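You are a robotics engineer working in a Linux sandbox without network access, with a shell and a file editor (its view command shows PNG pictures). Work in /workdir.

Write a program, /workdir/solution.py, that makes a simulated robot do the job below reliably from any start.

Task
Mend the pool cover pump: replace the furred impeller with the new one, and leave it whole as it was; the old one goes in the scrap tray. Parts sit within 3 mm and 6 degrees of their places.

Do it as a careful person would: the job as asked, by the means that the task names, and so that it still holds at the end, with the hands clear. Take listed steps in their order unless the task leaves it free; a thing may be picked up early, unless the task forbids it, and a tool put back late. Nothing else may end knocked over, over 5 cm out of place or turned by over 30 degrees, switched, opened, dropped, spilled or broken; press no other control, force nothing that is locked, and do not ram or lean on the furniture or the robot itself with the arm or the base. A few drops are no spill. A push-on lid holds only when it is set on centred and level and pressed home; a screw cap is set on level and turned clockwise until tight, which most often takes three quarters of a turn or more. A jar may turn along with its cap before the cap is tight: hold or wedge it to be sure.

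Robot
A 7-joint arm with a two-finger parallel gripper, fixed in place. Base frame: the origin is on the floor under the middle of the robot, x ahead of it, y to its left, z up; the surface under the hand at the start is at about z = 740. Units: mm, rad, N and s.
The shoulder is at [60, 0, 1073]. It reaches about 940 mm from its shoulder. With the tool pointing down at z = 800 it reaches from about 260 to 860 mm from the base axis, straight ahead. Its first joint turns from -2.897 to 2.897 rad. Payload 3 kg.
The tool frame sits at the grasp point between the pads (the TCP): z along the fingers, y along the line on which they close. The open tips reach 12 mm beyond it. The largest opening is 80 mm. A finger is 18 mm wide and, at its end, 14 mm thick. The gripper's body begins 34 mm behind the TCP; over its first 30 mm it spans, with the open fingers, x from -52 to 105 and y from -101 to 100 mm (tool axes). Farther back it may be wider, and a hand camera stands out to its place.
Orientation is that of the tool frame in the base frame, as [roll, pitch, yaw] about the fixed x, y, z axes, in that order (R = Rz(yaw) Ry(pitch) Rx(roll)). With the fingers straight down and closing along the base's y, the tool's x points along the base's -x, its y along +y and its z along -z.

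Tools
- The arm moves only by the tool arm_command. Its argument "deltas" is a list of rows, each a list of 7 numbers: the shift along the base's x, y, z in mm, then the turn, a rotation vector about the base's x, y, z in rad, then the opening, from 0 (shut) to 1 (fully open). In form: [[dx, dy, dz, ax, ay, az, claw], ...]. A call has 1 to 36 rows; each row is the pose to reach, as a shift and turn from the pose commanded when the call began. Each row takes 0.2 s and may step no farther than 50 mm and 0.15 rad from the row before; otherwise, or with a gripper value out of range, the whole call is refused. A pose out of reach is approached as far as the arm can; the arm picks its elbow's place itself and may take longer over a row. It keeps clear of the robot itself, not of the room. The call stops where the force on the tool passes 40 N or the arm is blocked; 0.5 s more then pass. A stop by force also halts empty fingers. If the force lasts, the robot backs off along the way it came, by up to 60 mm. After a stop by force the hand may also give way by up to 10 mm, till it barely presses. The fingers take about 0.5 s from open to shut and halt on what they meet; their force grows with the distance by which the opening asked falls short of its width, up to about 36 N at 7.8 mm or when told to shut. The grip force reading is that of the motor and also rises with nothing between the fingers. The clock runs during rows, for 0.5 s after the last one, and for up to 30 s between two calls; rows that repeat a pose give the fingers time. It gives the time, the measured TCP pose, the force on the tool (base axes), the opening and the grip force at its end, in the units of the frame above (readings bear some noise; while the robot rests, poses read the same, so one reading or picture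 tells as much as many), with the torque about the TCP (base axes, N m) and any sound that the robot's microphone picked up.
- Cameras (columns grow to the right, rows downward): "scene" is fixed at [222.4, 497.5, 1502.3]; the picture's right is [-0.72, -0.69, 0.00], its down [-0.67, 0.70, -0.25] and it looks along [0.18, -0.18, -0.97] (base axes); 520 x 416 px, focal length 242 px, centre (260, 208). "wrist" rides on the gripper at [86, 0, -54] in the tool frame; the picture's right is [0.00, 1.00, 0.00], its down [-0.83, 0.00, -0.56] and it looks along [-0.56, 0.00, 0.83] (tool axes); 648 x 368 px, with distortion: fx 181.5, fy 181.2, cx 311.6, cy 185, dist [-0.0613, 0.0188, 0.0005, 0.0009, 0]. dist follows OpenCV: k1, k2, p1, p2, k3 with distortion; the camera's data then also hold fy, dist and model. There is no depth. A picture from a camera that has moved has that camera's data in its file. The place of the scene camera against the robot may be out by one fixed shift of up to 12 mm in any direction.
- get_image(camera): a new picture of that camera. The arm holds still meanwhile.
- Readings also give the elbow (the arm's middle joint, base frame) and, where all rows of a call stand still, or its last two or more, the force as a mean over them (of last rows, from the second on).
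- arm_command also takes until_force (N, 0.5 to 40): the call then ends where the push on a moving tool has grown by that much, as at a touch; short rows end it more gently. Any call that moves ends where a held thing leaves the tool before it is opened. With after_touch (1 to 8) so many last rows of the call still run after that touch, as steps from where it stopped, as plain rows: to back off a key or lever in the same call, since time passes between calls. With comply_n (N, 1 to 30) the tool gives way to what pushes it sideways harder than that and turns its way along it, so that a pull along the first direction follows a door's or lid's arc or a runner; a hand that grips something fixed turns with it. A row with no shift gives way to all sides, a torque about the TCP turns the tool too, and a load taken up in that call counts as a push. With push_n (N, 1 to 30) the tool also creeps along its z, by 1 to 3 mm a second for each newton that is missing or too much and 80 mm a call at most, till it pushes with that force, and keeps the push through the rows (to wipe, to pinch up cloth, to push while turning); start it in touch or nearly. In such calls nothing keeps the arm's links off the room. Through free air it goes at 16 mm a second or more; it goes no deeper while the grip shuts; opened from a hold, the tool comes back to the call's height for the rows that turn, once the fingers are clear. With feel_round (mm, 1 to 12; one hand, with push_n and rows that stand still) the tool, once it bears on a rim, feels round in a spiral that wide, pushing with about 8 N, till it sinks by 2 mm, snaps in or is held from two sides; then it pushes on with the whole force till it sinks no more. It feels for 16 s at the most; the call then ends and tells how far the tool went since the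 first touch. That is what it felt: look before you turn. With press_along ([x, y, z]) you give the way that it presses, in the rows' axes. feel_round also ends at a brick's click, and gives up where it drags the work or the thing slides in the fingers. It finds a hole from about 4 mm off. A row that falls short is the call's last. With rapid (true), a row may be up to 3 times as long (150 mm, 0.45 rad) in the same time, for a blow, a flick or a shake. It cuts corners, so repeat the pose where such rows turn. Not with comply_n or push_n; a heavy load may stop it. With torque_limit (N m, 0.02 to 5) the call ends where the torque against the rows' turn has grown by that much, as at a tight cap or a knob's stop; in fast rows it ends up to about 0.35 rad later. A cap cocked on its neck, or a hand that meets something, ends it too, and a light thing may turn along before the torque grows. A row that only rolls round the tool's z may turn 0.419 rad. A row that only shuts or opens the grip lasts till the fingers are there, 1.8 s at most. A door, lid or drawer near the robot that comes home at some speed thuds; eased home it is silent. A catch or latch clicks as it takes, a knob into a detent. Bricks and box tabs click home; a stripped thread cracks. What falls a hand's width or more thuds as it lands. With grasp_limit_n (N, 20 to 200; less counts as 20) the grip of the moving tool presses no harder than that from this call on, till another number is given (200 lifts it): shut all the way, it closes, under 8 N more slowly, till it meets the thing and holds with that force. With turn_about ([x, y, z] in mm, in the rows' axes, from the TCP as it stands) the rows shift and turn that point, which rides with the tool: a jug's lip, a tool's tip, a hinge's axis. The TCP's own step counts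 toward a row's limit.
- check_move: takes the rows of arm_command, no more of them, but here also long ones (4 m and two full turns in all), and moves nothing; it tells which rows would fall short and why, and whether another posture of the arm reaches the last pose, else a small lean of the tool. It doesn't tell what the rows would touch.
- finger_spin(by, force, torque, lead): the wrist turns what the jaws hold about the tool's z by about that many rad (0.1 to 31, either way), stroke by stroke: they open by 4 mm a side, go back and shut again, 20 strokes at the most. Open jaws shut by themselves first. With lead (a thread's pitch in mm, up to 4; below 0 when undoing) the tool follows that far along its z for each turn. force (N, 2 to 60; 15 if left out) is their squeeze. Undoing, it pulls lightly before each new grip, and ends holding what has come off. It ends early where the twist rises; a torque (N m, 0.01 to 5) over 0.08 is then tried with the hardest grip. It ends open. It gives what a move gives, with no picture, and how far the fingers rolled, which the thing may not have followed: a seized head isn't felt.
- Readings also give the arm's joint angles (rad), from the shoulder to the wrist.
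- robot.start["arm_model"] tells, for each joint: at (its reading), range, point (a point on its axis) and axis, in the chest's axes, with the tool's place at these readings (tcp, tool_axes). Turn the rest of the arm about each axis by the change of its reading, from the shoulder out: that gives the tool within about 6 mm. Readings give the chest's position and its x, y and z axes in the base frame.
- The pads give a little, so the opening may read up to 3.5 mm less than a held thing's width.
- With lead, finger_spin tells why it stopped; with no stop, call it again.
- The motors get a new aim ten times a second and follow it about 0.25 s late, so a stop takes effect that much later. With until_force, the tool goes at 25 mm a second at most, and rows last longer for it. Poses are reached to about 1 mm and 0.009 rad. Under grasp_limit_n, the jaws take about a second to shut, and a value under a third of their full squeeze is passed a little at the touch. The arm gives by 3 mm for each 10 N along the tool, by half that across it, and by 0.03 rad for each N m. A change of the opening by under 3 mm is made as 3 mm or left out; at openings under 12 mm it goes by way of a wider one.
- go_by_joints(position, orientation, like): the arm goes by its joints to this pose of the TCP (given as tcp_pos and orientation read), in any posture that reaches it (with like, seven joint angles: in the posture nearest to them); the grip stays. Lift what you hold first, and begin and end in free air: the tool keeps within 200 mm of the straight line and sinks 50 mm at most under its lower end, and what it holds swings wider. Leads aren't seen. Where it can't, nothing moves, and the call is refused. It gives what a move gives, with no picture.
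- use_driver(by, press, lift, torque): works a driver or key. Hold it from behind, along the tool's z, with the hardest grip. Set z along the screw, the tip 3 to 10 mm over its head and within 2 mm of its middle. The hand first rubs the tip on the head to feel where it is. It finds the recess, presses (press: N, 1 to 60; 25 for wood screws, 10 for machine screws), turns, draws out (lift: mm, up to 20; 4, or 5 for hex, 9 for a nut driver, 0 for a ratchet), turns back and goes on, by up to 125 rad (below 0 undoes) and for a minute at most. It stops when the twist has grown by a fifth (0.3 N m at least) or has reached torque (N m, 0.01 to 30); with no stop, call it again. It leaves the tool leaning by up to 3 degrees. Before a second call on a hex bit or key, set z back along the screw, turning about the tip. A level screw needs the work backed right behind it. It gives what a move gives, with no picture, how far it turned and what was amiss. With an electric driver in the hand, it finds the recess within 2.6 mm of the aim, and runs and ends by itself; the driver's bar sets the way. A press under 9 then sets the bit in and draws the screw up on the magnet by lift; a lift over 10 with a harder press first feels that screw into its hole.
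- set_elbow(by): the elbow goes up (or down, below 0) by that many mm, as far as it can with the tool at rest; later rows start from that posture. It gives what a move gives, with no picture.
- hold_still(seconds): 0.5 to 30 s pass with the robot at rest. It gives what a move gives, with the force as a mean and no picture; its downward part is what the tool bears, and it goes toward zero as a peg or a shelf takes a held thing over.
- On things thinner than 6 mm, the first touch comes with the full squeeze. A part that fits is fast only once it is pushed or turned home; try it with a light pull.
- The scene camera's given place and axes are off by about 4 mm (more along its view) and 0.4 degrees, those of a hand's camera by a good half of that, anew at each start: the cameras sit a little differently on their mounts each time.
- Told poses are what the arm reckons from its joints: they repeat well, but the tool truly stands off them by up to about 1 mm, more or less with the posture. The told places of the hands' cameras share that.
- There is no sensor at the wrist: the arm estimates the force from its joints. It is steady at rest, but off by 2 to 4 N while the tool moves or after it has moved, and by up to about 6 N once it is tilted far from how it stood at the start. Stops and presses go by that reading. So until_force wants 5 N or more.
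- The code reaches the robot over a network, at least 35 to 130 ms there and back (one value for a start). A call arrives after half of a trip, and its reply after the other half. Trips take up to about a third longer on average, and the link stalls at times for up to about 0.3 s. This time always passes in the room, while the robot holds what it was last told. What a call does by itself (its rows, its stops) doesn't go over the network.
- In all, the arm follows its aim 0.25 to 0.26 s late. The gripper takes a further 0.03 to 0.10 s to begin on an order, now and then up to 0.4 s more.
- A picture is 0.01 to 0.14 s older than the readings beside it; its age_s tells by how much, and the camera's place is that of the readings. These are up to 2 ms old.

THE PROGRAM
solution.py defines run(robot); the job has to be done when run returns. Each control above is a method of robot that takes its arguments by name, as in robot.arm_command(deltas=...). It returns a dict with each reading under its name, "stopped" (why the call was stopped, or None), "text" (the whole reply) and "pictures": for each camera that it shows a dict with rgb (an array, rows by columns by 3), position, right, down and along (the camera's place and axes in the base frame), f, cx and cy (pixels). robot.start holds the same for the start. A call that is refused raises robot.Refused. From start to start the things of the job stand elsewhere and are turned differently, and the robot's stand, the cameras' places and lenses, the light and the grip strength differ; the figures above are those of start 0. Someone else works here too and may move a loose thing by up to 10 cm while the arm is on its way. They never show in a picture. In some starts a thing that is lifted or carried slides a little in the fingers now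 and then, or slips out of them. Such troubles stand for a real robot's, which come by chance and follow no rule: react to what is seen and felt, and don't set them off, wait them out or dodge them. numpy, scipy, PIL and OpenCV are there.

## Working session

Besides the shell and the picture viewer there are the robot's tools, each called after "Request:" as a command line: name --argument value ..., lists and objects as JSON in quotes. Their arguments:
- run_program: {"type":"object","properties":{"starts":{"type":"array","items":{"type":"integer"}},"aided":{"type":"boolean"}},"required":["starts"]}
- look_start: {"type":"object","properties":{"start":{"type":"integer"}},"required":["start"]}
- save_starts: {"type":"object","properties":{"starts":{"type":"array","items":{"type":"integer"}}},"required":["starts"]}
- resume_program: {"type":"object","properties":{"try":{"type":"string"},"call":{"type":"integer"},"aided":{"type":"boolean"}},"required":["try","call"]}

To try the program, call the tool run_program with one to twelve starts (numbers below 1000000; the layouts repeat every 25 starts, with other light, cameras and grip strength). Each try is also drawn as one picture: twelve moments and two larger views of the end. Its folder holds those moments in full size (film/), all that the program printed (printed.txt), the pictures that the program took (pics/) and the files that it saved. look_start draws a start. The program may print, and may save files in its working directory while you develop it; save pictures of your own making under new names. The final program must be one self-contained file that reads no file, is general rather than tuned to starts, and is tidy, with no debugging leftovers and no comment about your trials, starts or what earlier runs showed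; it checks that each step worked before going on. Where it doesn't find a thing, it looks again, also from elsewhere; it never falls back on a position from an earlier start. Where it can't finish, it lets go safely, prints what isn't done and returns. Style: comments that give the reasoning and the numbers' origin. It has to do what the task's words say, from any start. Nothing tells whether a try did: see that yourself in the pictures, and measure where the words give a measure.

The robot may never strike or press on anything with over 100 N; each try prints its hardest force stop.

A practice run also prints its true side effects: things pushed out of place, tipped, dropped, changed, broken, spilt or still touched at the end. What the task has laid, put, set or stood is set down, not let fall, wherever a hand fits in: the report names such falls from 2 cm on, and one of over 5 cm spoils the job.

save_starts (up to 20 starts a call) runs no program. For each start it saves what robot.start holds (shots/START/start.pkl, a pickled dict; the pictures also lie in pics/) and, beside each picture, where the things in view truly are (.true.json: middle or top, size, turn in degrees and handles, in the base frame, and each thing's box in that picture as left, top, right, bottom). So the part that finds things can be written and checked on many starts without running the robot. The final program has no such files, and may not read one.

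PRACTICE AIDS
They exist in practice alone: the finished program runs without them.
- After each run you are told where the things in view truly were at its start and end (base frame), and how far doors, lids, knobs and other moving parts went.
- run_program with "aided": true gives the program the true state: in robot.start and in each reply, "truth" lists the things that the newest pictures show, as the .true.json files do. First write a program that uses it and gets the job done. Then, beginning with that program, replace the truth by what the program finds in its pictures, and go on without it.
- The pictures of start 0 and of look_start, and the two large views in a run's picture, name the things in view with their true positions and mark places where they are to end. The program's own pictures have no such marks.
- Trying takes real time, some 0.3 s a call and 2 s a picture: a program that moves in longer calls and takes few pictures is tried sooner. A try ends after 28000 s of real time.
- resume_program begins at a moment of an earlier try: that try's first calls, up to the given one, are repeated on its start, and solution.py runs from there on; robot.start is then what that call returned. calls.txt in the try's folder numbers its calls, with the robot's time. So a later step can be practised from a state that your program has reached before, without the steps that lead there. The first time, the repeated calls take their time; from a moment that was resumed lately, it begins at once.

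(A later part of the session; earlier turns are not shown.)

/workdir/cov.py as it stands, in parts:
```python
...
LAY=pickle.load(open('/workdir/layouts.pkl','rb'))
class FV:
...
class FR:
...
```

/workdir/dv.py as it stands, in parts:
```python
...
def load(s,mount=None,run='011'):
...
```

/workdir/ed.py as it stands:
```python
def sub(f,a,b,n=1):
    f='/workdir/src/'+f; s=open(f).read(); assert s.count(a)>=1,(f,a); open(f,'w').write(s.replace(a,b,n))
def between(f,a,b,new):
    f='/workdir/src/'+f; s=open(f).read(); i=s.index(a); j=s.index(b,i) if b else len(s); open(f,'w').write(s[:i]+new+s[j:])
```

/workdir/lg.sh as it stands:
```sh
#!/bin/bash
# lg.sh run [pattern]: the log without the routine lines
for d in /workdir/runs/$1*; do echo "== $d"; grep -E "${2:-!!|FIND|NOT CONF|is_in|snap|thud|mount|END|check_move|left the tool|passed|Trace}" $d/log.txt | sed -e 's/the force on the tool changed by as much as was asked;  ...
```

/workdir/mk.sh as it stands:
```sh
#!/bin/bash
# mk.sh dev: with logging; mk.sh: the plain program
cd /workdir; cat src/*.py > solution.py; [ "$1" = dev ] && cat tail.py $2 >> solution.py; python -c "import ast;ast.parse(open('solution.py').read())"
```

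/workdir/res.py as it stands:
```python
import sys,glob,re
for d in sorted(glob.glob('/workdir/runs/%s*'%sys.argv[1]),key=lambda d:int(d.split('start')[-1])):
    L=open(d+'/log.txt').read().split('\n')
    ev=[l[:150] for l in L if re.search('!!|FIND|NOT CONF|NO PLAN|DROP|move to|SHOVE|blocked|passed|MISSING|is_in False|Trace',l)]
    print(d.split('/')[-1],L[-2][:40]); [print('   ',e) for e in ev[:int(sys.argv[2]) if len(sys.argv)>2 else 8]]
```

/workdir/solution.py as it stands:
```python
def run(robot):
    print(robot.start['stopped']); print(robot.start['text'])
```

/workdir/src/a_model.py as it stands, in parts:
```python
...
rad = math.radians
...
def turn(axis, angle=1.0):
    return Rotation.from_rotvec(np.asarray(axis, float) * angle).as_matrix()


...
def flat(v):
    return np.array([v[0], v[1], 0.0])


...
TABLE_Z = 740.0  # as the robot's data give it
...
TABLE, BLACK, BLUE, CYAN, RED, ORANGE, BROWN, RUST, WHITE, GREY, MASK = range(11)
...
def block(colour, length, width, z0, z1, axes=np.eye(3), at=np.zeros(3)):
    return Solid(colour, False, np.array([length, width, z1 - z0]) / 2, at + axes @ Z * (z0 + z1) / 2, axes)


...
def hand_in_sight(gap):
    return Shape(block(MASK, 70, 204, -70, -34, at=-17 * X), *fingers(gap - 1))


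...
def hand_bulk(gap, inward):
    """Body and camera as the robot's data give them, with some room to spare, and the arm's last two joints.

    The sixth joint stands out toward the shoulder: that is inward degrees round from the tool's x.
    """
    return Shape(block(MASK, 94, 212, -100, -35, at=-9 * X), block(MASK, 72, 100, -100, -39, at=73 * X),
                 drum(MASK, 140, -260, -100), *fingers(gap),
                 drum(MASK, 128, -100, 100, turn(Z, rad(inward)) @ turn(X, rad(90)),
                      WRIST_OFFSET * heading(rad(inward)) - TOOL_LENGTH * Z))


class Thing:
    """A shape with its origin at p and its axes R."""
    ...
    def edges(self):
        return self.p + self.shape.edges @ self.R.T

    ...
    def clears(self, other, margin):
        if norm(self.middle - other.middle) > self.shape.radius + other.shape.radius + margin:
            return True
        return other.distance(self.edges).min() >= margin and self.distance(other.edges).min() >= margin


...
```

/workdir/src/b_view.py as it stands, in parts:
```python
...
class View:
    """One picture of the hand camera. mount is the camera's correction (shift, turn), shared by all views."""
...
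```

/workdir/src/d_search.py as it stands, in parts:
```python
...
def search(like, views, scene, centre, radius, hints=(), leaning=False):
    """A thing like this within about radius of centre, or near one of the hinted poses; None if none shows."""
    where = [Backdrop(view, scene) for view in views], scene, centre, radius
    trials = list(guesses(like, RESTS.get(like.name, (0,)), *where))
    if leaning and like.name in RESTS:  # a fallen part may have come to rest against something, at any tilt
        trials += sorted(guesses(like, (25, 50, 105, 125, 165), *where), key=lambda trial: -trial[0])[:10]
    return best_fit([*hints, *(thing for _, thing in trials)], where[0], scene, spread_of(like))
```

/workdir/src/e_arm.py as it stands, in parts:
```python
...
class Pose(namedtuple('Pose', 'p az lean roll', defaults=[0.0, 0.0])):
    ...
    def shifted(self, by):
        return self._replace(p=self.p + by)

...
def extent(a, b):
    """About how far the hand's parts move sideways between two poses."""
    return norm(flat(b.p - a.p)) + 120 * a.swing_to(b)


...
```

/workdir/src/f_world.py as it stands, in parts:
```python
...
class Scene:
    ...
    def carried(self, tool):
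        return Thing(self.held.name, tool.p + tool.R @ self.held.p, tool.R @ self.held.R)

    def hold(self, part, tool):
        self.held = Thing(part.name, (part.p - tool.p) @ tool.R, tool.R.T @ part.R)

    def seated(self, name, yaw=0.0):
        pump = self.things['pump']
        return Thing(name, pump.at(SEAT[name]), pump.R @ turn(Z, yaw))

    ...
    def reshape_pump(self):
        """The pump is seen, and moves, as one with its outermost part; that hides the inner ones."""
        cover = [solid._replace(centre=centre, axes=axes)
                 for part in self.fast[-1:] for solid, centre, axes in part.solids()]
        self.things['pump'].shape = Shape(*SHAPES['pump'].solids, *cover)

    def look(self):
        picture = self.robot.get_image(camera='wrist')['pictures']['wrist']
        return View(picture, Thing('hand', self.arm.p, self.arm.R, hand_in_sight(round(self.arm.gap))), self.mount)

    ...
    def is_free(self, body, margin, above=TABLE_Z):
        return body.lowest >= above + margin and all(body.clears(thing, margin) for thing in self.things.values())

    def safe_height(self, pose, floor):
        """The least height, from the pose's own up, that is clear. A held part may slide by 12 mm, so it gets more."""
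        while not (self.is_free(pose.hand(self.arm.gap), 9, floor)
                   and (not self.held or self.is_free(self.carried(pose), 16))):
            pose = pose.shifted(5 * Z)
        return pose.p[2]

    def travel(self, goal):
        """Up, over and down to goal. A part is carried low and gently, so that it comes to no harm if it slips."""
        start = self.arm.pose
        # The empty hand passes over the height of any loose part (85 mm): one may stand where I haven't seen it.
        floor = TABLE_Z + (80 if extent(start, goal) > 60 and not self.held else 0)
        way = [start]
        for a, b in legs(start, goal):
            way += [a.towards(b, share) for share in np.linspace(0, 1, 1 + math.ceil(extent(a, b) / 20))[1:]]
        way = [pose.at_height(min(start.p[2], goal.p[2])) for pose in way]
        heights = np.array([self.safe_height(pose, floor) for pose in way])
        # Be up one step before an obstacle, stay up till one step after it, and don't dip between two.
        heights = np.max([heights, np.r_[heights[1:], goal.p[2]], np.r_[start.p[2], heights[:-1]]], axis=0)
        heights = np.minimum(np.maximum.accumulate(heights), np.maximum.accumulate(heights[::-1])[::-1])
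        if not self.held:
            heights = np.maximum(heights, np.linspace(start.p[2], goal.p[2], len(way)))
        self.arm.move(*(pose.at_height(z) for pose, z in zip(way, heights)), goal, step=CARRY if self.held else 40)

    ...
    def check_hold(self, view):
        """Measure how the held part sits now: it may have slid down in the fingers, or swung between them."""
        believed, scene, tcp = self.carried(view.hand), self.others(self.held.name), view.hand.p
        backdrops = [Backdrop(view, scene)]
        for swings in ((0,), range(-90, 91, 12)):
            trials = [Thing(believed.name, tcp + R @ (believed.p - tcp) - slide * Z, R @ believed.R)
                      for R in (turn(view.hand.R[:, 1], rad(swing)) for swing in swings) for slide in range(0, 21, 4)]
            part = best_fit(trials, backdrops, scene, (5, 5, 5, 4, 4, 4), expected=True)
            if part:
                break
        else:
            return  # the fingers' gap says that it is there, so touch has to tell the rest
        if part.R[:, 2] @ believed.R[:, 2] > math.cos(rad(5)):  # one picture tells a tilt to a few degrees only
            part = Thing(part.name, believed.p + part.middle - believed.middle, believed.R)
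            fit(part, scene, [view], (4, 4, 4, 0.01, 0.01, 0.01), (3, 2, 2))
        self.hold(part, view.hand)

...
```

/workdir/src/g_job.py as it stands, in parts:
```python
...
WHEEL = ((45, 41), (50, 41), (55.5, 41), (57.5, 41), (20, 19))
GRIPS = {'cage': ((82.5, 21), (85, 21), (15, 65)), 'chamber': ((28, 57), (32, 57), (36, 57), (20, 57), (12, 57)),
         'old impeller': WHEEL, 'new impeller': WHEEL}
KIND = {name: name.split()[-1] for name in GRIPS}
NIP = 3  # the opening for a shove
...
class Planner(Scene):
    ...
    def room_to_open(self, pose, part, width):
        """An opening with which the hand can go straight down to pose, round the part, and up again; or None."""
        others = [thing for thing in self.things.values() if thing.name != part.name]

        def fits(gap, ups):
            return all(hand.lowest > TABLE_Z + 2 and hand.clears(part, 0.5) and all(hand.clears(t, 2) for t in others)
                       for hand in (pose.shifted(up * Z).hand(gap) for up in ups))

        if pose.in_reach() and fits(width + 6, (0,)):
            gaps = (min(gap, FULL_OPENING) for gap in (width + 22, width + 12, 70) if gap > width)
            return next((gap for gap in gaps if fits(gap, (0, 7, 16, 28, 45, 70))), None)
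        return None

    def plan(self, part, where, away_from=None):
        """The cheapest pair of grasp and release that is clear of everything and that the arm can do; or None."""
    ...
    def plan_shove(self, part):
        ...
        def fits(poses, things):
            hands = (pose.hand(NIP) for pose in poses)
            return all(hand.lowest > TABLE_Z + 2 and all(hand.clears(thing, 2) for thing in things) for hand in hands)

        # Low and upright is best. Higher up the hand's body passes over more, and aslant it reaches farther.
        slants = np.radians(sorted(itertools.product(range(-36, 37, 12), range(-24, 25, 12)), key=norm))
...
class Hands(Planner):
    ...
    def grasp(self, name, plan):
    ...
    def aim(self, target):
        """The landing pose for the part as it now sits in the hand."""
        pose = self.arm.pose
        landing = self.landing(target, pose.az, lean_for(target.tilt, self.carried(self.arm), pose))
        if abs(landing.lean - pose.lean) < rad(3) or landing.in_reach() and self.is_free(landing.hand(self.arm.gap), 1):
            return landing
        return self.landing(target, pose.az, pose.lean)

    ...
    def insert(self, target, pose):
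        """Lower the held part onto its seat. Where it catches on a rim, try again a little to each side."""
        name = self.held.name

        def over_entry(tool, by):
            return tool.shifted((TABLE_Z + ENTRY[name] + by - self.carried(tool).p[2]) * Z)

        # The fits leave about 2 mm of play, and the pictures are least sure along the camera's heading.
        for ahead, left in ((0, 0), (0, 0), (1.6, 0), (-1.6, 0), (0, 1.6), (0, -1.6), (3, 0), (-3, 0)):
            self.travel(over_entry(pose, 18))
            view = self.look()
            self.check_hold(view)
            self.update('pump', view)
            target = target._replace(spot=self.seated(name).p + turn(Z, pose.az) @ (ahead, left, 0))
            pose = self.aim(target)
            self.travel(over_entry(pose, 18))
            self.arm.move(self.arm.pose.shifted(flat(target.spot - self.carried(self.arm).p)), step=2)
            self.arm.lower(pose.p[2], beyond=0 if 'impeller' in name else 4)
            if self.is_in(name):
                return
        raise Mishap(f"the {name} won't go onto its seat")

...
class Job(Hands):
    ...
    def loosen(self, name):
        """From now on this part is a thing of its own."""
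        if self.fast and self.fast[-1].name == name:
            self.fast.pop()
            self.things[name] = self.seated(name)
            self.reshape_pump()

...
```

```bash
cd /workdir; grep -h "NOT CONF" runs/02[3]_*/log.txt runs/01[5-9]_*/log.txt 2>/dev/null | cut -c1-150 | head -20; cat cov.py | head -60
```

```text
 280.4  v34 NOT CONFIRMED cage cage p[449.2 538.  772.5] tilt90 yaw-140 ERR[-0.  -1.5 -0.5] true tilt 90 yaw -51.0
 262.5  v39 NOT CONFIRMED cage ({'name': 'strainer cage', 'centre': [475.0, 223.0, 772.0], 'size': [63.0, 63.0, 85.0], 'yaw': -150.0, 'tilt': 90, 'foo
 179.0  v26 NOT CONFIRMED chamber ({'name': 'pump chamber', 'centre': [427.0, 294.0, 770.0], 'size': [56.0, 56.0, 60.0], 'yaw': -48.0, 'tilt': 0, 'foo
 211.7  v30 NOT CONFIRMED new impeller ({'name': 'new impeller', 'centre': [367.0, 397.0, 757.0], 'size': [41.0, 41.0, 61.0], 'yaw': 84.0, 'tilt': 75,
 239.5  v36 NOT CONFIRMED new impeller ({'name': 'new impeller', 'centre': [367.0, 397.0, 757.0], 'size': [41.0, 41.0, 61.0], 'yaw': 84.0, 'tilt': 75,
 253.2  v38 NOT CONFIRMED new impeller ({'name': 'new impeller', 'centre': [367.0, 397.0, 757.0], 'size': [41.0, 41.0, 61.0], 'yaw': 84.0, 'tilt': 75,
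 267.4  v40 NOT CONFIRMED new impeller ({'name': 'new impeller', 'centre': [367.0, 397.0, 757.0], 'size': [41.0, 41.0, 61.0], 'yaw': 84.0, 'tilt': 75,
 281.8  v42 NOT CONFIRMED new impeller ({'name': 'new impeller', 'centre': [367.0, 397.0, 757.0], 'size': [41.0, 41.0, 61.0], 'yaw': 84.0, 'tilt': 75,
 296.3  v44 NOT CONFIRMED new impeller ({'name': 'new impeller', 'centre': [367.0, 397.0, 757.0], 'size': [41.0, 41.0, 61.0], 'yaw': 84.0, 'tilt': 75,
 346.2  v48 NOT CONFIRMED new impeller ({'name': 'new impeller', 'centre': [386.0, 357.0, 757.0], 'size': [41.0, 41.0, 61.0], 'yaw': 77.0, 'tilt': 74,
 366.0  v53 NOT CONFIRMED new impeller ({'name': 'new impeller', 'centre': [386.0, 357.0, 757.0], 'size': [41.0, 41.0, 61.0], 'yaw': 77.0, 'tilt': 74,
 386.6  v58 NOT CONFIRMED new impeller ({'name': 'new impeller', 'centre': [386.0, 357.0, 757.0], 'size': [41.0, 41.0, 61.0], 'yaw': 77.0, 'tilt': 74,
 406.8  v63 NOT CONFIRMED new impeller ({'name': 'new impeller', 'centre': [386.0, 357.0, 757.0], 'size': [41.0, 41.0, 61.0], 'yaw': 77.0, 'tilt': 74,
 426.9  v68 NOT CONFIRMED new impeller ({'name': 'new impeller', 'centre': [386.0, 357.0, 757.0], 'size': [41.0, 41.0, 61.0], 'yaw': 77.0, 'tilt': 74,
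 452.5  v73 NOT CONFIRMED new impeller ({'name': 'new impeller', 'centre': [386.0, 357.0, 757.0], 'size': [41.0, 41.0, 61.0], 'yaw': 77.0, 'tilt': 74,
 473.4  v78 NOT CONFIRMED new impeller ({'name': 'new impeller', 'centre': [386.0, 357.0, 757.0], 'size': [41.0, 41.0, 61.0], 'yaw': 77.0, 'tilt': 74,
 493.4  v83 NOT CONFIRMED new impeller ({'name': 'new impeller', 'centre': [386.0, 357.0, 757.0], 'size': [41.0, 41.0, 61.0], 'yaw': 77.0, 'tilt': 74,
 514.1  v88 NOT CONFIRMED new impeller ({'name': 'new impeller', 'centre': [386.0, 357.0, 757.0], 'size': [41.0, 41.0, 61.0], 'yaw': 77.0, 'tilt': 74,
 534.5  v93 NOT CONFIRMED new impeller ({'name': 'new impeller', 'centre': [386.0, 357.0, 757.0], 'size': [41.0, 41.0, 61.0], 'yaw': 77.0, 'tilt': 74,
 555.1  v98 NOT CONFIRMED new impeller ({'name': 'new impeller', 'centre': [386.0, 357.0, 757.0], 'size': [41.0, 41.0, 61.0], 'yaw': 77.0, 'tilt': 74,
# offline: how often can a fallen part be brought home? (kinematics only)
exec(open('/workdir/dv.py').read())
import time,collections
np.set_printoptions(suppress=True,precision=0)
LAY=pickle.load(open('/workdir/layouts.pkl','rb'))
class FV:
    def rather(s,a,b,p): return np.ones(p.shape[:-1])
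    def project(s,p): return p[...,:2]
    def inside(s,p): return np.ones(p.shape[:-1],bool)
class FR:
    start=dict(finger_gap=80,tcp_pos=[434,196,1043],orientation=[-3.141,0,3.142]); Refused=ValueError
def settle(t,J):
    rest=min(np.radians(RESTS[t.name]),key=lambda a:abs(a-t.tilt)); R=turn(unit(np.cross(Z,t.R[:,2])),rest-t.tilt)@t.R
    r=Thing(t.name,t.middle-R@t.shape.centre,R); r.p[2]-=r.lowest-740; return r
def case(seed):
    g=np.random.default_rng(seed); s=g.choice(sorted(LAY)); J=Job(FR()); J.overview=[FV()]; J.arm.can_pass=lambda p:True
    J.things={k:Thing(k,*v) for k,v in LAY[s].items()}
    name,where=[('cage','pump'),('chamber','pump'),('old impeller','tray'),('new impeller','pump'),('new impeller','pump')][g.integers(5)]
    J.home_yaw=dict.fromkeys(KIND.values(),0.); pump=J.things['pump']; home=J.things['new impeller'].p.copy()
    J.fast=[Thing(n,SEAT[n]*Z) for n in {'cage':['chamber']}.get(name,[])]; J.reshape_pump()
    for n in ('cage','chamber'): J.things[n]=Thing(n,J.parking_spots(n,pump.p+120*Z)[0][1])
    if name!='old impeller': del J.things['new impeller']
    if name=='cage': del J.things['chamber']
    aim={'cage':J.things['cage'].p,'chamber':J.things.get('chamber',pump).p,'old impeller':J.things['tray'].p,'new impeller':home}[name]
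    J.things.pop(name,None)
    while True:
        tilts=RESTS[name]; tilt=g.choice(tilts,p={4:[.15,.6,.15,.1],3:[.12,.76,.12]}[len(tilts)])
        R=turn(Z,g.uniform(0,6.3))@turn(Y,rad(tilt))@turn(Z,g.uniform(0,6.3))
        src=pump.p+(aim-pump.p)*g.uniform(.2,1); way=heading(g.uniform(0,6.3))
        t=Thing(name,src-flat(R@SHAPES[name].centre),R); t.p[2]-=t.lowest-740
        if not all(t.clears(o,1) for o in J.things.values()): continue
        for _ in range(int(g.uniform(0,100 if 'imp' in name else 220)/2)):
            u=Thing(name,t.p+2*way,R)
            if not all(u.clears(o,1) for o in J.things.values()): break
            t=u
        if t.middle@ACROSS>430 and not (name!='old impeller' and J.in_tray(t)) and ground(list(J.things.values()),t.middle[None])[0]<741: break
    J.things[name]=t
    return s,J,name,where
def solve(J,name,where):
    steps=[]
    def handle(n,w,away_from=None):
        p=J.plan(J.things[n],w,away_from)
        if not p: return False
        J.hold(J.things[n],p.grasp); r=J.carried(p.release); J.held=None
        J.things[n]=settle(r,J); steps.append(('' if n==name else 'other>')+p.target.where+str(p.target.tilt and round(np.degrees(p.target.tilt))))
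        J.done=n==name and p.target.where==where
        return True
    def shove(n):
        r=J.plan_shove(J.things[n])
        if not r: return False
        J.things[n].p+=flat(r[1].p-r[0].p)*(1-10/norm(r[1].p-r[0].p)); steps.append('shove'); return True
    J.handle=handle; J.shove=shove; J.done=False
    try:
        for _ in range(9):
            J.bring(name,where)
            if J.done: return True,steps
    except (Mishap,Stuck): pass
    return False,steps
if __name__=='__main__':
    seeds=range(int(sys.argv[1]),int(sys.argv[2])) if len(sys.argv)==3 else map(int,sys.argv[1].split(','))
```

```bash
cd /workdir; python - <<'EOF'
import glob,re,numpy as np
for f in sorted(glob.glob('runs/0[12]*/log.txt')):
    last={}
    for l in open(f):
        m=re.search(r'picked (.+?) \[',l)
        if m: last.pop(m.group(1),None)
        if 'DROP' in l or 'SHOVE' in l or '!!' in l: last={}
        m=re.search(r'keep (.+?) p\[([^\]]+)\]',l)
        if m:
            p=np.array(m.group(2).split(),float); n=m.group(1)
            if n in last and np.linalg.norm(p-last[n])>15: print(f[5:18],l.split()[0],n,last[n],p)
            last[n]=p
EOF
```

```text
015_start2/lo 126.3 new impeller [358.  621.2 740. ] [439.8 640.1 748.3]
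017_start12/l 135.0 new impeller [589.4 351.6 740. ] [494.4 405.5 748.2]
022_start12/l 166.2 new impeller [589.9 352.  740.5] [518.  418.5 749. ]
022_start14/l 168.7 new impeller [390.3 398.5 739. ] [458.  310.2 746.7]
```

```bash
cd /workdir; export OMP_NUM_THREADS=1 OPENBLAS_NUM_THREADS=1; cat dv.py | head; sed -n 60,80p cov.py; ./mk.sh; (timeout 500 python cov.py 0 60 | tail -8) 
```

```text
# development helpers: load the saved pictures with their truth
import pickle,glob,re,sys,os,numpy as np
for f in sorted(glob.glob('/workdir/src/*.py')): exec(compile(open(f).read(),f,'exec'))
NAMES={'pool cover pump':'pump','strainer cage':'cage','pump chamber':'chamber','furred impeller':'old impeller','new impeller':'new impeller','scrap':'tray','impeller holder':'holder'}
_mount={}
def told_mount(s):
    if s not in _mount:
        st=pickle.load(open(f'/workdir/shots/{s}/start.pkl','rb')); w=st['pictures']['wrist']
        R=Rotation.from_euler('xyz',st['orientation']).as_matrix()
        _mount[s]=(R.T@(np.array(w['position'])-st['tcp_pos']),R.T@np.stack([w[k] for k in('right','down','along')],1))
    seeds=range(int(sys.argv[1]),int(sys.argv[2])) if len(sys.argv)==3 else map(int,sys.argv[1].split(','))
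    C=collections.Counter(); N=collections.Counter()
    for seed in seeds:
        s,J,name,where=case(seed); t=J.things[name].copy(); t0=time.time()
        near=sorted((round(o.distance(t.edges).min()),o.name) for o in J.others(name))[:2]
        ok,steps=solve(J,name,where); C[name]+=ok; N[name]+=1
        if not ok or len(steps)>3 or 'shove' in steps: print(seed,'lay',s,name,'tilt %.0f'%np.degrees(t.tilt),'far %.0f'%norm(flat(t.middle-SHOULDER)),'axis %.0f'%np.degrees(wrap(bearing(t.R[:,2])-outward(t.p))),near,'OK' if ok else 'FAIL',steps,'%.0fs'%(time.time()-t0),flush=True)
    print({k:(C[k],N[k]) for k in N})
30 lay 2 chamber tilt 90 far 818 axis -9 [(3, 'pump'), (62, 'leaflet')] FAIL [] 10s
33 lay 21 old impeller tilt 74 far 727 axis -60 [(5, 'tray'), (27, 'pump')] OK ['other>table0.0', 'shove', 'trayNone'] 4s
34 lay 1 cage tilt 141 far 614 axis 31 [(2, 'pump'), (78, 'tray')] OK ['shove', 'table90', 'table15', 'pump0'] 23s
40 lay 12 new impeller tilt 74 far 690 axis -53 [(13, 'pump'), (95, 'holder')] OK ['other>table0.0', 'shove', 'table0.0', 'pump0'] 7s
42 lay 1 new impeller tilt 150 far 792 axis -170 [(53, 'holder'), (68, 'pump')] OK ['tableNone', 'table89', 'table0.0', 'pump0'] 1s
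50 lay 17 new impeller tilt 74 far 759 axis 154 [(2, 'pump'), (74, 'holder')] OK ['other>table0.0', 'shove', 'shove', 'shove', 'tableNone', 'table0.0', 'pump0'] 16s
59 lay 17 old impeller tilt 74 far 764 axis -15 [(1, 'pump'), (58, 'tray')] OK ['other>table0.0', 'other>table0.0', 'shove', 'shove', 'trayNone'] 11s
{'new impeller': (27, 28), 'old impeller': (9, 10), 'chamber': (12, 13), 'cage': (9, 9)}
```

```bash
cd /workdir; cat > /tmp/e.py <<'EOF'
import sys; sys.path.insert(0,'/workdir')
from ed import *
sub('a_model.py', "block(MASK, 94, 212, -100, -35, at=-9 * X)", "block(MASK, 94, 212, -100, -34, at=-9 * X)")
sub('g_job.py', """            return all(hand.lowest > TABLE_Z + 2 and hand.clears(part, 0.5) and all(hand.clears(t, 2) for t in others)
                       for hand in (pose.shifted(up * Z).hand(gap) for up in ups))
""", """            return all(hand.lowest > TABLE_Z + 2 and all(hand.clears(thing, 2) for thing in things)
                       for hand in (pose.shifted(up * Z).hand(gap) for up in ups))
""")
sub('g_job.py', """        others = [thing for thing in self.things.values() if thing.name != part.name]

        def fits(gap, ups):
""", """        things = [part, *(thing for thing in self.things.values() if thing.name != part.name)]

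        def fits(gap, ups):  # with 2 mm to spare: poses are reached to about 1 mm, and told to about 1 mm
""")
sub('g_job.py', """GRIPS = {'cage': ((82.5, 21), (85, 21), (15, 65)), 'chamber': ((28, 57), (32, 57), (36, 57), (20, 57), (12, 57)),
         'old impeller': WHEEL, 'new impeller': WHEEL}
""", """GRIPS = {'cage': ((82.5, 21), (85, 21), (15, 65)), 'chamber': tuple((z, 57) for z in (28, 30, 33, 36, 20, 12)),
         'old impeller': WHEEL, 'new impeller': WHEEL}
""")
sub('f_world.py', """    def seated(self, name, yaw=0.0):
""", '''    def slack(self, tool):
        """How far the held part could slide down and still hang between the fingertips, 12 mm beyond the TCP."""
        return np.clip(self.carried(tool).edges[:, 2].max() - tool.p[2] + 12, 12, 44)

    def seated(self, name, yaw=0.0):
''')
between('f_world.py', "    def safe_height(self, pose, floor):", "        way = [start]", '''    def safe_height(self, pose, floor, slide):
        """The least height, from the pose's own up, that is clear, even if a held part slides down by that much."""
        def is_clear():
            if self.held and not (self.is_free(self.carried(pose), 16)
                                  and self.is_free(self.carried(pose.shifted(-slide * Z)), 4, above=0)):
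                return False
            return self.is_free(pose.hand(self.arm.gap), 9, floor)

        while not is_clear():
            pose = pose.shifted(5 * Z)
        return pose.p[2]

    def travel(self, goal):
        """Up, over and down to goal. A part is carried low and gently, so that it comes to no harm if it slips."""
        start = self.arm.pose
        # The empty hand passes over the height of any loose part (85 mm): one may stand where I haven't seen it.
        floor = TABLE_Z + (80 if extent(start, goal) > 60 and not self.held else 0)
        slide = self.slack(start) if self.held and extent(start, goal) > 20 else 0
''')
sub('f_world.py', "self.safe_height(pose, floor) for", "self.safe_height(pose, floor, slide) for")
sub('f_world.py', """        for swings in ((0,), range(-90, 91, 12)):
            trials = [Thing(believed.name, tcp + R @ (believed.p - tcp) - slide * Z, R @ believed.R)
                      for R in (turn(view.hand.R[:, 1], rad(swing)) for swing in swings) for slide in range(0, 21, 4)]
""", """        slides = np.arange(0, max(self.slack(view.hand), 20) + 1, 4)
        for swings in ((0,), range(-90, 91, 12)):
            trials = [Thing(believed.name, tcp + R @ (believed.p - tcp) - slide * Z, R @ believed.R)
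                      for R in (turn(view.hand.R[:, 1], rad(swing)) for swing in swings) for slide in slides]
""")
sub('g_job.py', """        # The fits leave about 2 mm of play, and""", """        self.travel(over_entry(pose, self.slack(pose) + 4))
        self.check_hold(self.look())
        pose = self.aim(target)
        # The fits leave about 2 mm of play, and""")
EOF
python /tmp/e.py; export OMP_NUM_THREADS=1 OPENBLAS_NUM_THREADS=1; ./mk.sh dev; (timeout 500 python cov.py 0 60 | tail -9) 
```

```text
30 lay 2 chamber tilt 90 far 818 axis -9 [(3, 'pump'), (62, 'leaflet')] FAIL [] 11s
33 lay 21 old impeller tilt 74 far 727 axis -60 [(5, 'tray'), (27, 'pump')] OK ['other>table0.0', 'shove', 'trayNone'] 5s
34 lay 1 cage tilt 141 far 614 axis 31 [(2, 'pump'), (78, 'tray')] OK ['shove', 'table105', 'table15', 'pump0'] 24s
40 lay 12 new impeller tilt 74 far 690 axis -53 [(13, 'pump'), (95, 'holder')] OK ['other>table0.0', 'shove', 'table0.0', 'pump0'] 7s
42 lay 1 new impeller tilt 150 far 792 axis -170 [(53, 'holder'), (68, 'pump')] OK ['tableNone', 'table89', 'table0.0', 'pump0'] 2s
48 lay 2 chamber tilt 90 far 769 axis 144 [(14, 'pump'), (54, 'holder')] OK ['shove', 'tableNone', 'table0.0', 'pump0'] 4s
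50 lay 17 new impeller tilt 74 far 759 axis 154 [(2, 'pump'), (74, 'holder')] OK ['other>table0.0', 'shove', 'shove', 'shove', 'tableNone', 'table0.0', 'pump0'] 17s
59 lay 17 old impeller tilt 74 far 764 axis -15 [(1, 'pump'), (58, 'tray')] OK ['other>table0.0', 'other>table0.0', 'shove', 'shove', 'trayNone'] 12s
{'new impeller': (27, 28), 'old impeller': (9, 10), 'chamber': (12, 13), 'cage': (9, 9)}
```

```bash
cd /workdir; export OMP_NUM_THREADS=1 OPENBLAS_NUM_THREADS=1; ls runs/027_start238/pics; cat > /tmp/t.py <<'EOF'
exec(open('/workdir/cov.py').read().split("if __name__")[0])
import json
np.set_printoptions(precision=1)
f=sorted(glob.glob('/workdir/runs/027_start238/pics/*_wrist.png'))[-1]
j=json.load(open(f[:-3]+'json')); pic=dict(j); pic['rgb']=cv2.imread(f)[:,:,::-1]
print(j.keys())
J=Job(FR()); J.arm.state=dict(finger_gap=48,tcp_pos=[615.8,523.1,902.3],orientation=[3.138,0.176,-2.375])
J.things={k:Thing(k,*v) for k,v in LAY[13].items() if k!='new impeller'}
J.fast=[Thing('new impeller',SEAT['new impeller']*Z)]; J.reshape_pump()
J.held=Thing('chamber',[5,-.3,27.8],J.arm.R.T)
v=View(pic,Thing('hand',J.arm.p,J.arm.R,hand_in_sight(48)),J.mount)
print('slack',J.slack(J.arm)); t0=time.time(); J.check_hold(v); c=J.carried(J.arm); print(J.held.p,c.at(30),np.degrees(c.tilt),time.time()-t0, 'slack',J.slack(J.arm))
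# nominal plans
for s in sorted(LAY):
    J=Job(FR()); J.overview=[FV()]; J.arm.can_pass=lambda p:True
    J.things={k:Thing(k,*v) for k,v in LAY[s].items()}; J.home_yaw=dict.fromkeys(KIND.values(),0.)
    J.fast=[Thing(n,SEAT[n]*Z) for n in ('old impeller','chamber','cage')]; J.reshape_pump(); out=[]
    for n,w in (('cage','table'),('chamber','table'),('old impeller','tray'),('new impeller','pump'),('chamber','pump'),('cage','pump')):
        if w!='pump': J.loosen(n)
        p=J.plan(J.things[n],w)
        out.append('%s %.0f/%.0f%s'%(n[:3],p.grasp.p[2]-J.things[n].p[2],np.degrees(p.grasp.lean),'' if p.target.where==w else '!'))
        J.hold(J.things[n],p.grasp); J.things[n]=J.carried(p.release); J.held=None
        if w=='pump': J.things.pop(n); J.fast.append(Thing(n,SEAT[n]*Z)); J.reshape_pump()
    print(s,'%.0f'%norm(flat(J.things['pump'].p-SHOULDER)),*out,sep='  ')
EOF
python /tmp/t.py
```

```text
129_wrist.json
129_wrist.png
dict_keys(['position', 'right', 'down', 'along', 'f', 'cx', 'cy', 'fy', 'dist', 'model', 'age_s'])
slack 43.253107720855496
[11.3 -1.6 54.8] [615.7 521.  876.4] 0.00018177159737579787 0.6814336776733398 slack 15.557481065541992
0  748  cag 82/10  cha 28/0  old 55/10  new 45/5  cha 28/0  cag 82/10
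1  668  cag 82/10  cha 28/0  old 55/10  new 45/20  cha 28/0  cag 82/10
2  801  cag 82/10  cha 30/10  old 55/10  new 45/10  cha 30/10  cag 82/10
3  772  cag 82/10  cha 28/0  old 55/10  new 45/10  cha 28/0  cag 82/10
4  777  cag 82/10  cha 28/0  old 55/10  new 13/-35!  cha 28/0  cag 82/10
5  655  cag 82/10  cha 28/0  old 55/15  new 45/10  cha 28/0  cag 82/10
6  580  cag 82/10  cha 28/0  old 55/10  new 45/10  cha 28/0  cag 82/10
7  792  cag 82/10  cha 30/10  old 55/10  new 45/10  cha 30/10  cag 82/10
8  721  cag 82/10  cha 28/0  old 55/10  new 45/10  cha 28/0  cag 82/10
9  720  cag 82/10  cha 28/0  old 55/20  new 45/10  cha 28/0  cag 82/10
10  782  cag 82/10  cha 28/0  old 57/30  new 45/10  cha 28/0  cag 82/10
11  638  cag 82/10  cha 28/0  old 55/20  new 45/10  cha 28/0  cag 82/10
12  763  cag 82/10  cha 28/0  old 55/10  new 45/10  cha 28/0  cag 82/10
13  777  cag 82/10  cha 28/0  old 55/10  new 45/10  cha 28/0  cag 82/10
14  718  cag 82/10  cha 28/0  old 55/10  new 45/10  cha 28/0  cag 82/10
15  791  cag 82/10  cha 30/10  old 55/10  new 45/10  cha 30/10  cag 82/10
16  657  cag 82/10  cha 28/0  old 55/10  new 45/10  cha 28/0  cag 82/10
17  773  cag 82/10  cha 28/0  old 55/10  new 45/10  cha 28/0  cag 82/10
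19  708  cag 82/10  cha 28/0  old 55/10  new 45/0  cha 28/0  cag 82/10
21  661  cag 82/10  cha 28/0  old 55/10  new 45/10  cha 28/0  cag 82/10
22  682  cag 82/10  cha 28/0  old 55/10  new 45/10  cha 28/0  cag 82/10
23  785  cag 82/10  cha 28/0  old 55/10  new 45/10  cha 28/0  cag 82/10
```

Request:
run_program --starts '[238,541,50,51,52,53,54,55,56,57,58,59]' --aided true

```text
start 238: the program ran to its end; ended at 304 s after 159 calls; force stops 0; side effects: none; picture: runs/032_start238/film.png
truly, at the start (base frame, mm): pool cover pump middle [644.0, 503.0, 787.0], turned -114.0 degrees; new impeller middle [614.0, 253.0, 780.0], turned 138.0 degrees; filter foam middle [648.0, 511.0, 874.0], turned -114.0 degrees; strainer cage middle [648.0, 511.0, 871.0], turned -114.0 degrees; scrap top [452.0, 537.0, 744.0], turned -45.0 degrees; impeller holder middle [610.0, 282.0, 756.0], turned -41.0 degrees; scrap tray middle [452.0, 537.0, 752.0], turned -45.0 degrees
truly, at the end (base frame, mm): pool cover pump middle [645.0, 503.0, 787.0], turned -114.0 degrees; filter foam middle [648.0, 510.0, 874.0], turned -108.0 degrees; strainer cage middle [648.0, 511.0, 871.0], turned -113.0 degrees; furred impeller middle [451.0, 537.0, 775.0], turned -96.0 degrees; scrap top [452.0, 537.0, 744.0], turned -45.0 degrees; impeller holder middle [610.0, 282.0, 756.0], turned -41.0 degrees; scrap tray middle [452.0, 537.0, 752.0], turned -45.0 degrees
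The pump is mended.

start 541: the program ran to its end; ended at 316 s after 162 calls; force stops 0; side effects: none; picture: runs/032_start541/film.png
truly, at the start (base frame, mm): pool cover pump middle [325.0, 596.0, 787.0], turned -72.0 degrees; new impeller middle [370.0, 453.0, 770.0], turned 89.0 degrees; strainer cage middle [322.0, 604.0, 871.0], turned -72.0 degrees; scrap top [205.0, 785.0, 744.0], turned -45.0 degrees
truly, at the end (base frame, mm): pool cover pump middle [325.0, 596.0, 787.0], turned -72.0 degrees; strainer cage middle [323.0, 605.0, 871.0], turned -73.0 degrees; furred impeller middle [206.0, 785.0, 775.0], turned -71.0 degrees; scrap top [205.0, 785.0, 744.0], turned -45.0 degrees
The pump is mended.

start 50: the program ran to its end; ended at 287 s after 155 calls; force stops 0; side effects: none; picture: runs/032_start50/film.png
truly, at the start (base frame, mm): pool cover pump middle [449.0, 645.0, 787.0], turned 11.0 degrees; new impeller middle [276.0, 437.0, 770.0], turned -153.0 degrees; filter foam middle [441.0, 643.0, 874.0], turned 11.0 degrees; strainer cage middle [441.0, 643.0, 871.0], turned 11.0 degrees; scrap top [240.0, 750.0, 744.0], turned -45.0 degrees; impeller holder middle [537.0, 438.0, 756.0], turned -45.0 degrees
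truly, at the end (base frame, mm): pool cover pump middle [450.0, 645.0, 787.0], turned 11.0 degrees; filter foam middle [442.0, 644.0, 874.0], turned 10.0 degrees; strainer cage middle [441.0, 643.0, 871.0], turned 10.0 degrees; furred impeller middle [241.0, 749.0, 775.0], turned 46.0 degrees; scrap top [240.0, 750.0, 744.0], turned -45.0 degrees; impeller holder middle [537.0, 438.0, 756.0], turned -45.0 degrees
The pump is mended.

start 51: the program ran to its end; ended at 298 s after 160 calls; force stops 0; side effects: none; picture: runs/032_start51/film.png
truly, at the start (base frame, mm): pool cover pump middle [486.0, 516.0, 787.0], turned -25.0 degrees; new impeller middle [766.0, 445.0, 770.0], turned 130.0 degrees; filter foam middle [478.0, 519.0, 874.0], turned -25.0 degrees; strainer cage middle [478.0, 519.0, 871.0], turned -25.0 degrees; scrap top [346.0, 714.0, 744.0], turned -45.0 degrees
truly, at the end (base frame, mm): pool cover pump middle [487.0, 516.0, 787.0], turned -25.0 degrees; filter foam middle [479.0, 520.0, 874.0], turned -24.0 degrees; strainer cage middle [478.0, 519.0, 871.0], turned -27.0 degrees; furred impeller middle [348.0, 715.0, 775.0], turned -21.0 degrees; scrap top [346.0, 714.0, 744.0], turned -45.0 degrees
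The pump is mended.

start 52: the program ran to its end; ended at 377 s after 188 calls; force stops 0; side effects: none; picture: runs/032_start52/film.png
truly, at the start (base frame, mm): pool cover pump middle [528.0, 648.0, 787.0], turned -44.0 degrees; new impeller middle [357.0, 622.0, 770.0], turned -63.0 degrees; filter foam middle [522.0, 655.0, 874.0], turned -44.0 degrees; strainer cage middle [522.0, 655.0, 871.0], turned -44.0 degrees; scrap top [240.0, 750.0, 744.0], turned -45.0 degrees
truly, at the end (base frame, mm): pool cover pump middle [528.0, 648.0, 787.0], turned -44.0 degrees; filter foam middle [520.0, 654.0, 874.0], turned -44.0 degrees; strainer cage middle [521.0, 654.0, 871.0], turned -103.0 degrees; furred impeller middle [241.0, 749.0, 775.0], turned -13.0 degrees; scrap top [240.0, 750.0, 744.0], turned -45.0 degrees
the fingers are empty; trying again
the fingers are empty; trying again
The pump is mended.

start 53: the program ran to its end; ended at 401 s after 211 calls; force stops 0; side effects: none; picture: runs/032_start53/film.png
truly, at the start (base frame, mm): pool cover pump middle [557.0, 593.0, 787.0], turned -33.0 degrees; new impeller middle [398.0, 376.0, 770.0], turned 24.0 degrees; filter foam middle [549.0, 598.0, 874.0], turned -33.0 degrees; strainer cage middle [549.0, 598.0, 871.0], turned -33.0 degrees; scrap top [390.0, 728.0, 744.0], turned 21.0 degrees
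truly, at the end (base frame, mm): pool cover pump middle [557.0, 593.0, 787.0], turned -33.0 degrees; filter foam middle [550.0, 598.0, 874.0], turned -33.0 degrees; strainer cage middle [550.0, 598.0, 871.0], turned 107.0 degrees; furred impeller middle [388.0, 727.0, 775.0], turned -25.0 degrees; scrap top [390.0, 728.0, 744.0], turned 21.0 degrees
the fingers are empty; trying again
The pump is mended.

start 54: the program ran to its end; ended at 398 s after 202 calls; force stops 0; side effects: none; picture: runs/032_start54/film.png
truly, at the start (base frame, mm): pool cover pump middle [510.0, 634.0, 787.0], turned -38.0 degrees; new impeller middle [534.0, 395.0, 757.0], turned -29.0 degrees; filter foam middle [503.0, 639.0, 874.0], turned -38.0 degrees; strainer cage middle [503.0, 639.0, 871.0], turned -38.0 degrees; scrap top [276.0, 785.0, 744.0], turned -45.0 degrees; impeller holder middle [475.0, 448.0, 756.0], turned -31.0 degrees
truly, at the end (base frame, mm): pool cover pump middle [510.0, 634.0, 787.0], turned -38.0 degrees; filter foam middle [504.0, 639.0, 874.0], turned -37.0 degrees; pump chamber middle [503.0, 639.0, 858.0], turned -37.0 degrees; strainer cage middle [503.0, 639.0, 871.0], turned -35.0 degrees; furred impeller middle [277.0, 785.0, 775.0], turned -15.0 degrees; scrap top [276.0, 785.0, 744.0], turned -45.0 degrees; impeller holder middle [475.0, 448.0, 756.0], turned -31.0 degrees
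the fingers are empty; trying again
The pump is mended.

start 55: the program ran to its end; ended at 304 s after 156 calls; force stops 0; side effects: none; picture: runs/032_start55/film.png
truly, at the start (base frame, mm): pool cover pump middle [338.0, 582.0, 787.0], turned -136.0 degrees; new impeller middle [477.0, 437.0, 770.0], turned 100.0 degrees; strainer cage middle [345.0, 588.0, 871.0], turned -136.0 degrees; scrap top [276.0, 785.0, 744.0], turned -45.0 degrees
truly, at the end (base frame, mm): pool cover pump middle [339.0, 582.0, 787.0], turned -136.0 degrees; strainer cage middle [345.0, 588.0, 871.0], turned -138.0 degrees; furred impeller middle [288.0, 796.0, 775.0], turned -137.0 degrees; scrap top [276.0, 785.0, 744.0], turned -45.0 degrees
The pump is mended.

start 56: the program ran to its end; ended at 311 s after 157 calls; force stops 0; side effects: none; picture: runs/032_start56/film.png
truly, at the start (base frame, mm): pool cover pump middle [469.0, 420.0, 787.0], turned -15.0 degrees; new impeller middle [625.0, 588.0, 770.0], turned -19.0 degrees; filter foam middle [460.0, 422.0, 874.0], turned -15.0 degrees; pump chamber middle [460.0, 422.0, 858.0], turned -15.0 degrees; strainer cage middle [460.0, 422.0, 871.0], turned -15.0 degrees; scrap top [417.0, 714.0, 744.0], turned -45.0 degrees
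truly, at the end (base frame, mm): pool cover pump middle [469.0, 420.0, 787.0], turned -15.0 degrees; filter foam middle [461.0, 421.0, 874.0], turned -15.0 degrees; pump chamber middle [460.0, 422.0, 858.0], turned -14.0 degrees; strainer cage middle [460.0, 422.0, 871.0], turned -14.0 degrees; furred impeller middle [418.0, 713.0, 775.0], turned -27.0 degrees; scrap top [417.0, 714.0, 744.0], turned -45.0 degrees
The pump is mended.

start 57: the program ran to its end; ended at 304 s after 161 calls; force stops 0; side effects: none; picture: runs/032_start57/film.png
truly, at the start (base frame, mm): pool cover pump middle [620.0, 564.0, 787.0], turned -22.0 degrees; new impeller middle [552.0, 287.0, 770.0], turned -34.0 degrees; filter foam middle [611.0, 567.0, 874.0], turned -22.0 degrees; strainer cage middle [611.0, 567.0, 871.0], turned -22.0 degrees; scrap top [311.0, 679.0, 744.0], turned -45.0 degrees; impeller holder middle [608.0, 368.0, 756.0], turned -45.0 degrees
truly, at the end (base frame, mm): pool cover pump middle [620.0, 564.0, 787.0], turned -22.0 degrees; filter foam middle [611.0, 567.0, 874.0], turned -22.0 degrees; strainer cage middle [611.0, 567.0, 871.0], turned -18.0 degrees; furred impeller middle [312.0, 679.0, 775.0], turned -20.0 degrees; scrap top [311.0, 679.0, 744.0], turned -45.0 degrees; impeller holder middle [608.0, 368.0, 756.0], turned -45.0 degrees
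The pump is mended.

start 58: the program ran to its end; ended at 502 s after 244 calls; force stops 0; side effects: none; picture: runs/032_start58/film.png
truly, at the start (base frame, mm): pool cover pump middle [452.0, 600.0, 787.0], turned -73.0 degrees; new impeller middle [738.0, 428.0, 770.0], turned -120.0 degrees; filter foam middle [449.0, 608.0, 874.0], turned -73.0 degrees; strainer cage middle [449.0, 608.0, 871.0], turned -73.0 degrees; scrap top [311.0, 750.0, 744.0], turned -45.0 degrees
truly, at the end (base frame, mm): pool cover pump middle [452.0, 599.0, 787.0], turned -73.0 degrees; filter foam middle [450.0, 609.0, 874.0], turned -147.0 degrees; strainer cage middle [449.0, 608.0, 871.0], turned -73.0 degrees; furred impeller middle [312.0, 750.0, 775.0], turned -78.0 degrees; scrap top [311.0, 750.0, 744.0], turned -45.0 degrees
the fingers are empty; trying again
the fingers are empty; trying again
the fingers are empty; trying again
The pump is mended.

start 59: the program ran to its end; ended at 311 s after 163 calls; force stops 0; side effects: none; picture: runs/032_start59/film.png
truly, at the start (base frame, mm): pool cover pump middle [397.0, 638.0, 787.0], turned -12.0 degrees; new impeller middle [427.0, 486.0, 770.0], turned 60.0 degrees; filter foam middle [388.0, 640.0, 874.0], turned -12.0 degrees; strainer cage middle [388.0, 640.0, 871.0], turned -12.0 degrees; scrap top [240.0, 820.0, 744.0], turned -45.0 degrees
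truly, at the end (base frame, mm): pool cover pump middle [397.0, 638.0, 787.0], turned -13.0 degrees; filter foam middle [387.0, 641.0, 874.0], turned -12.0 degrees; strainer cage middle [388.0, 640.0, 871.0], turned -12.0 degrees; furred impeller middle [241.0, 820.0, 775.0], turned -12.0 degrees; scrap top [240.0, 820.0, 744.0], turned -45.0 degrees
The pump is mended.
```

```bash
cd /workdir; python res.py 032 | cut -c1-330; ./lg.sh 032_start58 'hold|!!|picked|left|NOT|FIND|is_in|snap' 170 | cut -c1-150
```

```text
032_start50  286.6 END cpu 65 pics 36
032_start51  298.1 END cpu 68 pics 36
032_start52  376.8 END cpu 82 pics 42
      95.5 !! #28 travel Mishap('the fingers are empty')
     102.8 FIND cage
     285.1 !! #140 travel Mishap('the fingers are empty')
     292.2 FIND cage
032_start53  400.8 END cpu 88 pics 47
     250.4 !! #133 travel Mishap('the fingers are empty')
     257.2 FIND cage
     304.4  v38 NOT CONFIRMED cage cage p[691.4  -9.4 772.5] tilt90 yaw-168 ERR[ 1.9 -0.7 -0.5] true tilt 90 yaw -77.0
032_start54  398.0 END cpu 94 pics 45
     187.9 !! #84 travel Mishap('the fingers are empty')
     194.8 FIND new impeller
032_start55  303.4 END cpu 67 pics 36
032_start56  310.6 END cpu 68 pics 36
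032_start57  304.2 END cpu 66 pics 36
032_start58  501.5 END cpu 118 pics 55
     186.0 !! #84 travel Mishap('the fingers are empty')
     193.1 FIND new impeller
     241.9 !! #105 travel Mishap('the fingers are empty')
     249.0 FIND new impeller
     376.8 !! #171 travel Mishap('the fingers are empty')
     383.9 FIND chamber
032_start59  310.6 END cpu 67 pics 36
032_start238  304.1 END cpu 68 pics 36
032_start541  316.4 END cpu 68 pics 36
== /workdir/runs/032_start58
  39.0  v7 keep holder p[607.1 439.1 739.7] tilt0 yaw-135 ERR[-0.9  0.1 -0.3] true tilt 0 yaw -45.0
  39.0 mount [-1.2 -0.4  2. ] [ 0.1 -0.1 -0. ] pump p[448.3 609.5 740.4] tilt0 yaw-73 ERR[-1.   0.9  0.9] true tilt 0 yaw -73.0  ['pump', 'leaflet', '
  87.7  picked cage [14.3  0.4 81.2] gap 20.9
  94.4  v10 hold [14.4  0.2 81.4] cage p[279.3 576.2 775.6] tilt0 yaw-62 ERR[-0.5  1.9  0.1] true tilt 0 yaw -62.0 gap 20.9
 116.7  picked chamber [-0.5  0.5 28.4] gap 57.3
 123.6  v14 hold [ 0.4  0.6 27.5] chamber p[427.4 427.7 776.1] tilt0 yaw-81 ERR[-0.3  0.7  2.1] true tilt 0 yaw -81.0 gap 57.3
 146.3  picked old impeller [ 8.9 -0.1 55.1] gap 40.2
 152.9  v18 hold [ 7.8 -0.7 56. ] old impeller p[312.1 752.8 777.7] tilt1 yaw-78 ERR[ 0.8  3.  -0.8] true tilt 1 yaw -78.0 gap 40.2
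 181.4  picked new impeller [ 8.  -0.2 44.5] gap 40.9
 183.4    #84 stopped in row 9: the held thing left the tool [] z 803.4 F [-1.7, 3.1, 1.6] gap 0.0
 186.0 !! #84 travel Mishap('the fingers are empty')
 193.1 FIND new impeller
 236.5  picked new impeller [  0.9 -29.1   7.9] gap 61.4
 238.5    #105 stopped in row 13: the held thing left the tool [] z 793.7 F [0.2, 0.0, 0.5] gap 0.0
 241.9 !! #105 travel Mishap('the fingers are empty')
 249.0 FIND new impeller
 295.6  picked new impeller [28.8 -0.3 35.6] gap 40.0
 310.1  v32 hold [27.3  1.2 37.2] new impeller p[684.2 301.4 775.5] tilt0 yaw-21 ERR[ 1.   1.2 -0. ] true tilt 1 yaw 101.0 gap 40.0
 332.0  picked new impeller [ 7.8 -0.1 44.7] gap 40.9
 341.9  v36 hold [ 8.  -0.8 44.5] new impeller p[449.2 610.1 865.9] tilt0 yaw47 ERR[0.4 1.9 0.4] true tilt 1 yaw 167.0 gap 40.9
 344.0  v37 hold [ 8.3 -0.6 44.1] new impeller p[448.3 608.9 853.2] tilt0 yaw47 ERR[-0.6  1.8  0.7] true tilt 1 yaw 167.0 gap 40.9
 351.2  is_in True foot [-0.2  0.  10. ] F [-1.0, 1.7, -0.3]
 372.3  picked chamber [ 0.5  0.1 28. ] gap 57.3
 374.3    #171 stopped in row 8: the held thing left the tool [] z 859.5 F [-1.7, 1.5, 0.5] gap 0.0
 376.8 !! #171 travel Mishap('the fingers are empty')
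 383.9 FIND chamber
 411.6  picked chamber [ 4.9 -0.4 29. ] gap 57.3
 418.5  v46 hold [ 5.7  1.1 30.4] chamber p[448.1 610.8 900.7] tilt1 yaw-73 ERR[ 1.4  1.  -2.3] true tilt 1 yaw -147.0 gap 57.3
 420.6  v47 hold [ 5.5  1.6 30.4] chamber p[448.4 609.1 873.7] tilt0 yaw-73 ERR[ 1.4  1.2 -1.3] true tilt 0 yaw -147.0 gap 57.3
 431.5    #203  ['heard: snap'] z 857.2 F [0.4, -3.0, 20.6] gap 57.3
 434.4  is_in True foot [ 2.2 -0.1 -2.2] F [4.6, 5.5, 1.2]
 453.1  picked cage [14.8  0.3 81.3] gap 21.2
 459.5  v51 hold [14.3  0.5 80.8] cage p[447.4 609.8 905.7] tilt1 yaw-73 ERR[-0.4  1.5  0.2] true tilt 1 yaw -73.0 gap 21.2
 461.2  v52 hold [13.9  0.9 80.6] cage p[448.1 609.4 905.7] tilt1 yaw-73 ERR[0.3 2.  0.2] true tilt 1 yaw -73.0 gap 21.2
 472.8    #230  ['heard: snap'] z 910.2 F [-3.5, -4.1, 19.5] gap 20.9
 475.7  is_in True foot [ 0.2  0.4 -0.6] F [-0.2, 2.2, 2.0]
```

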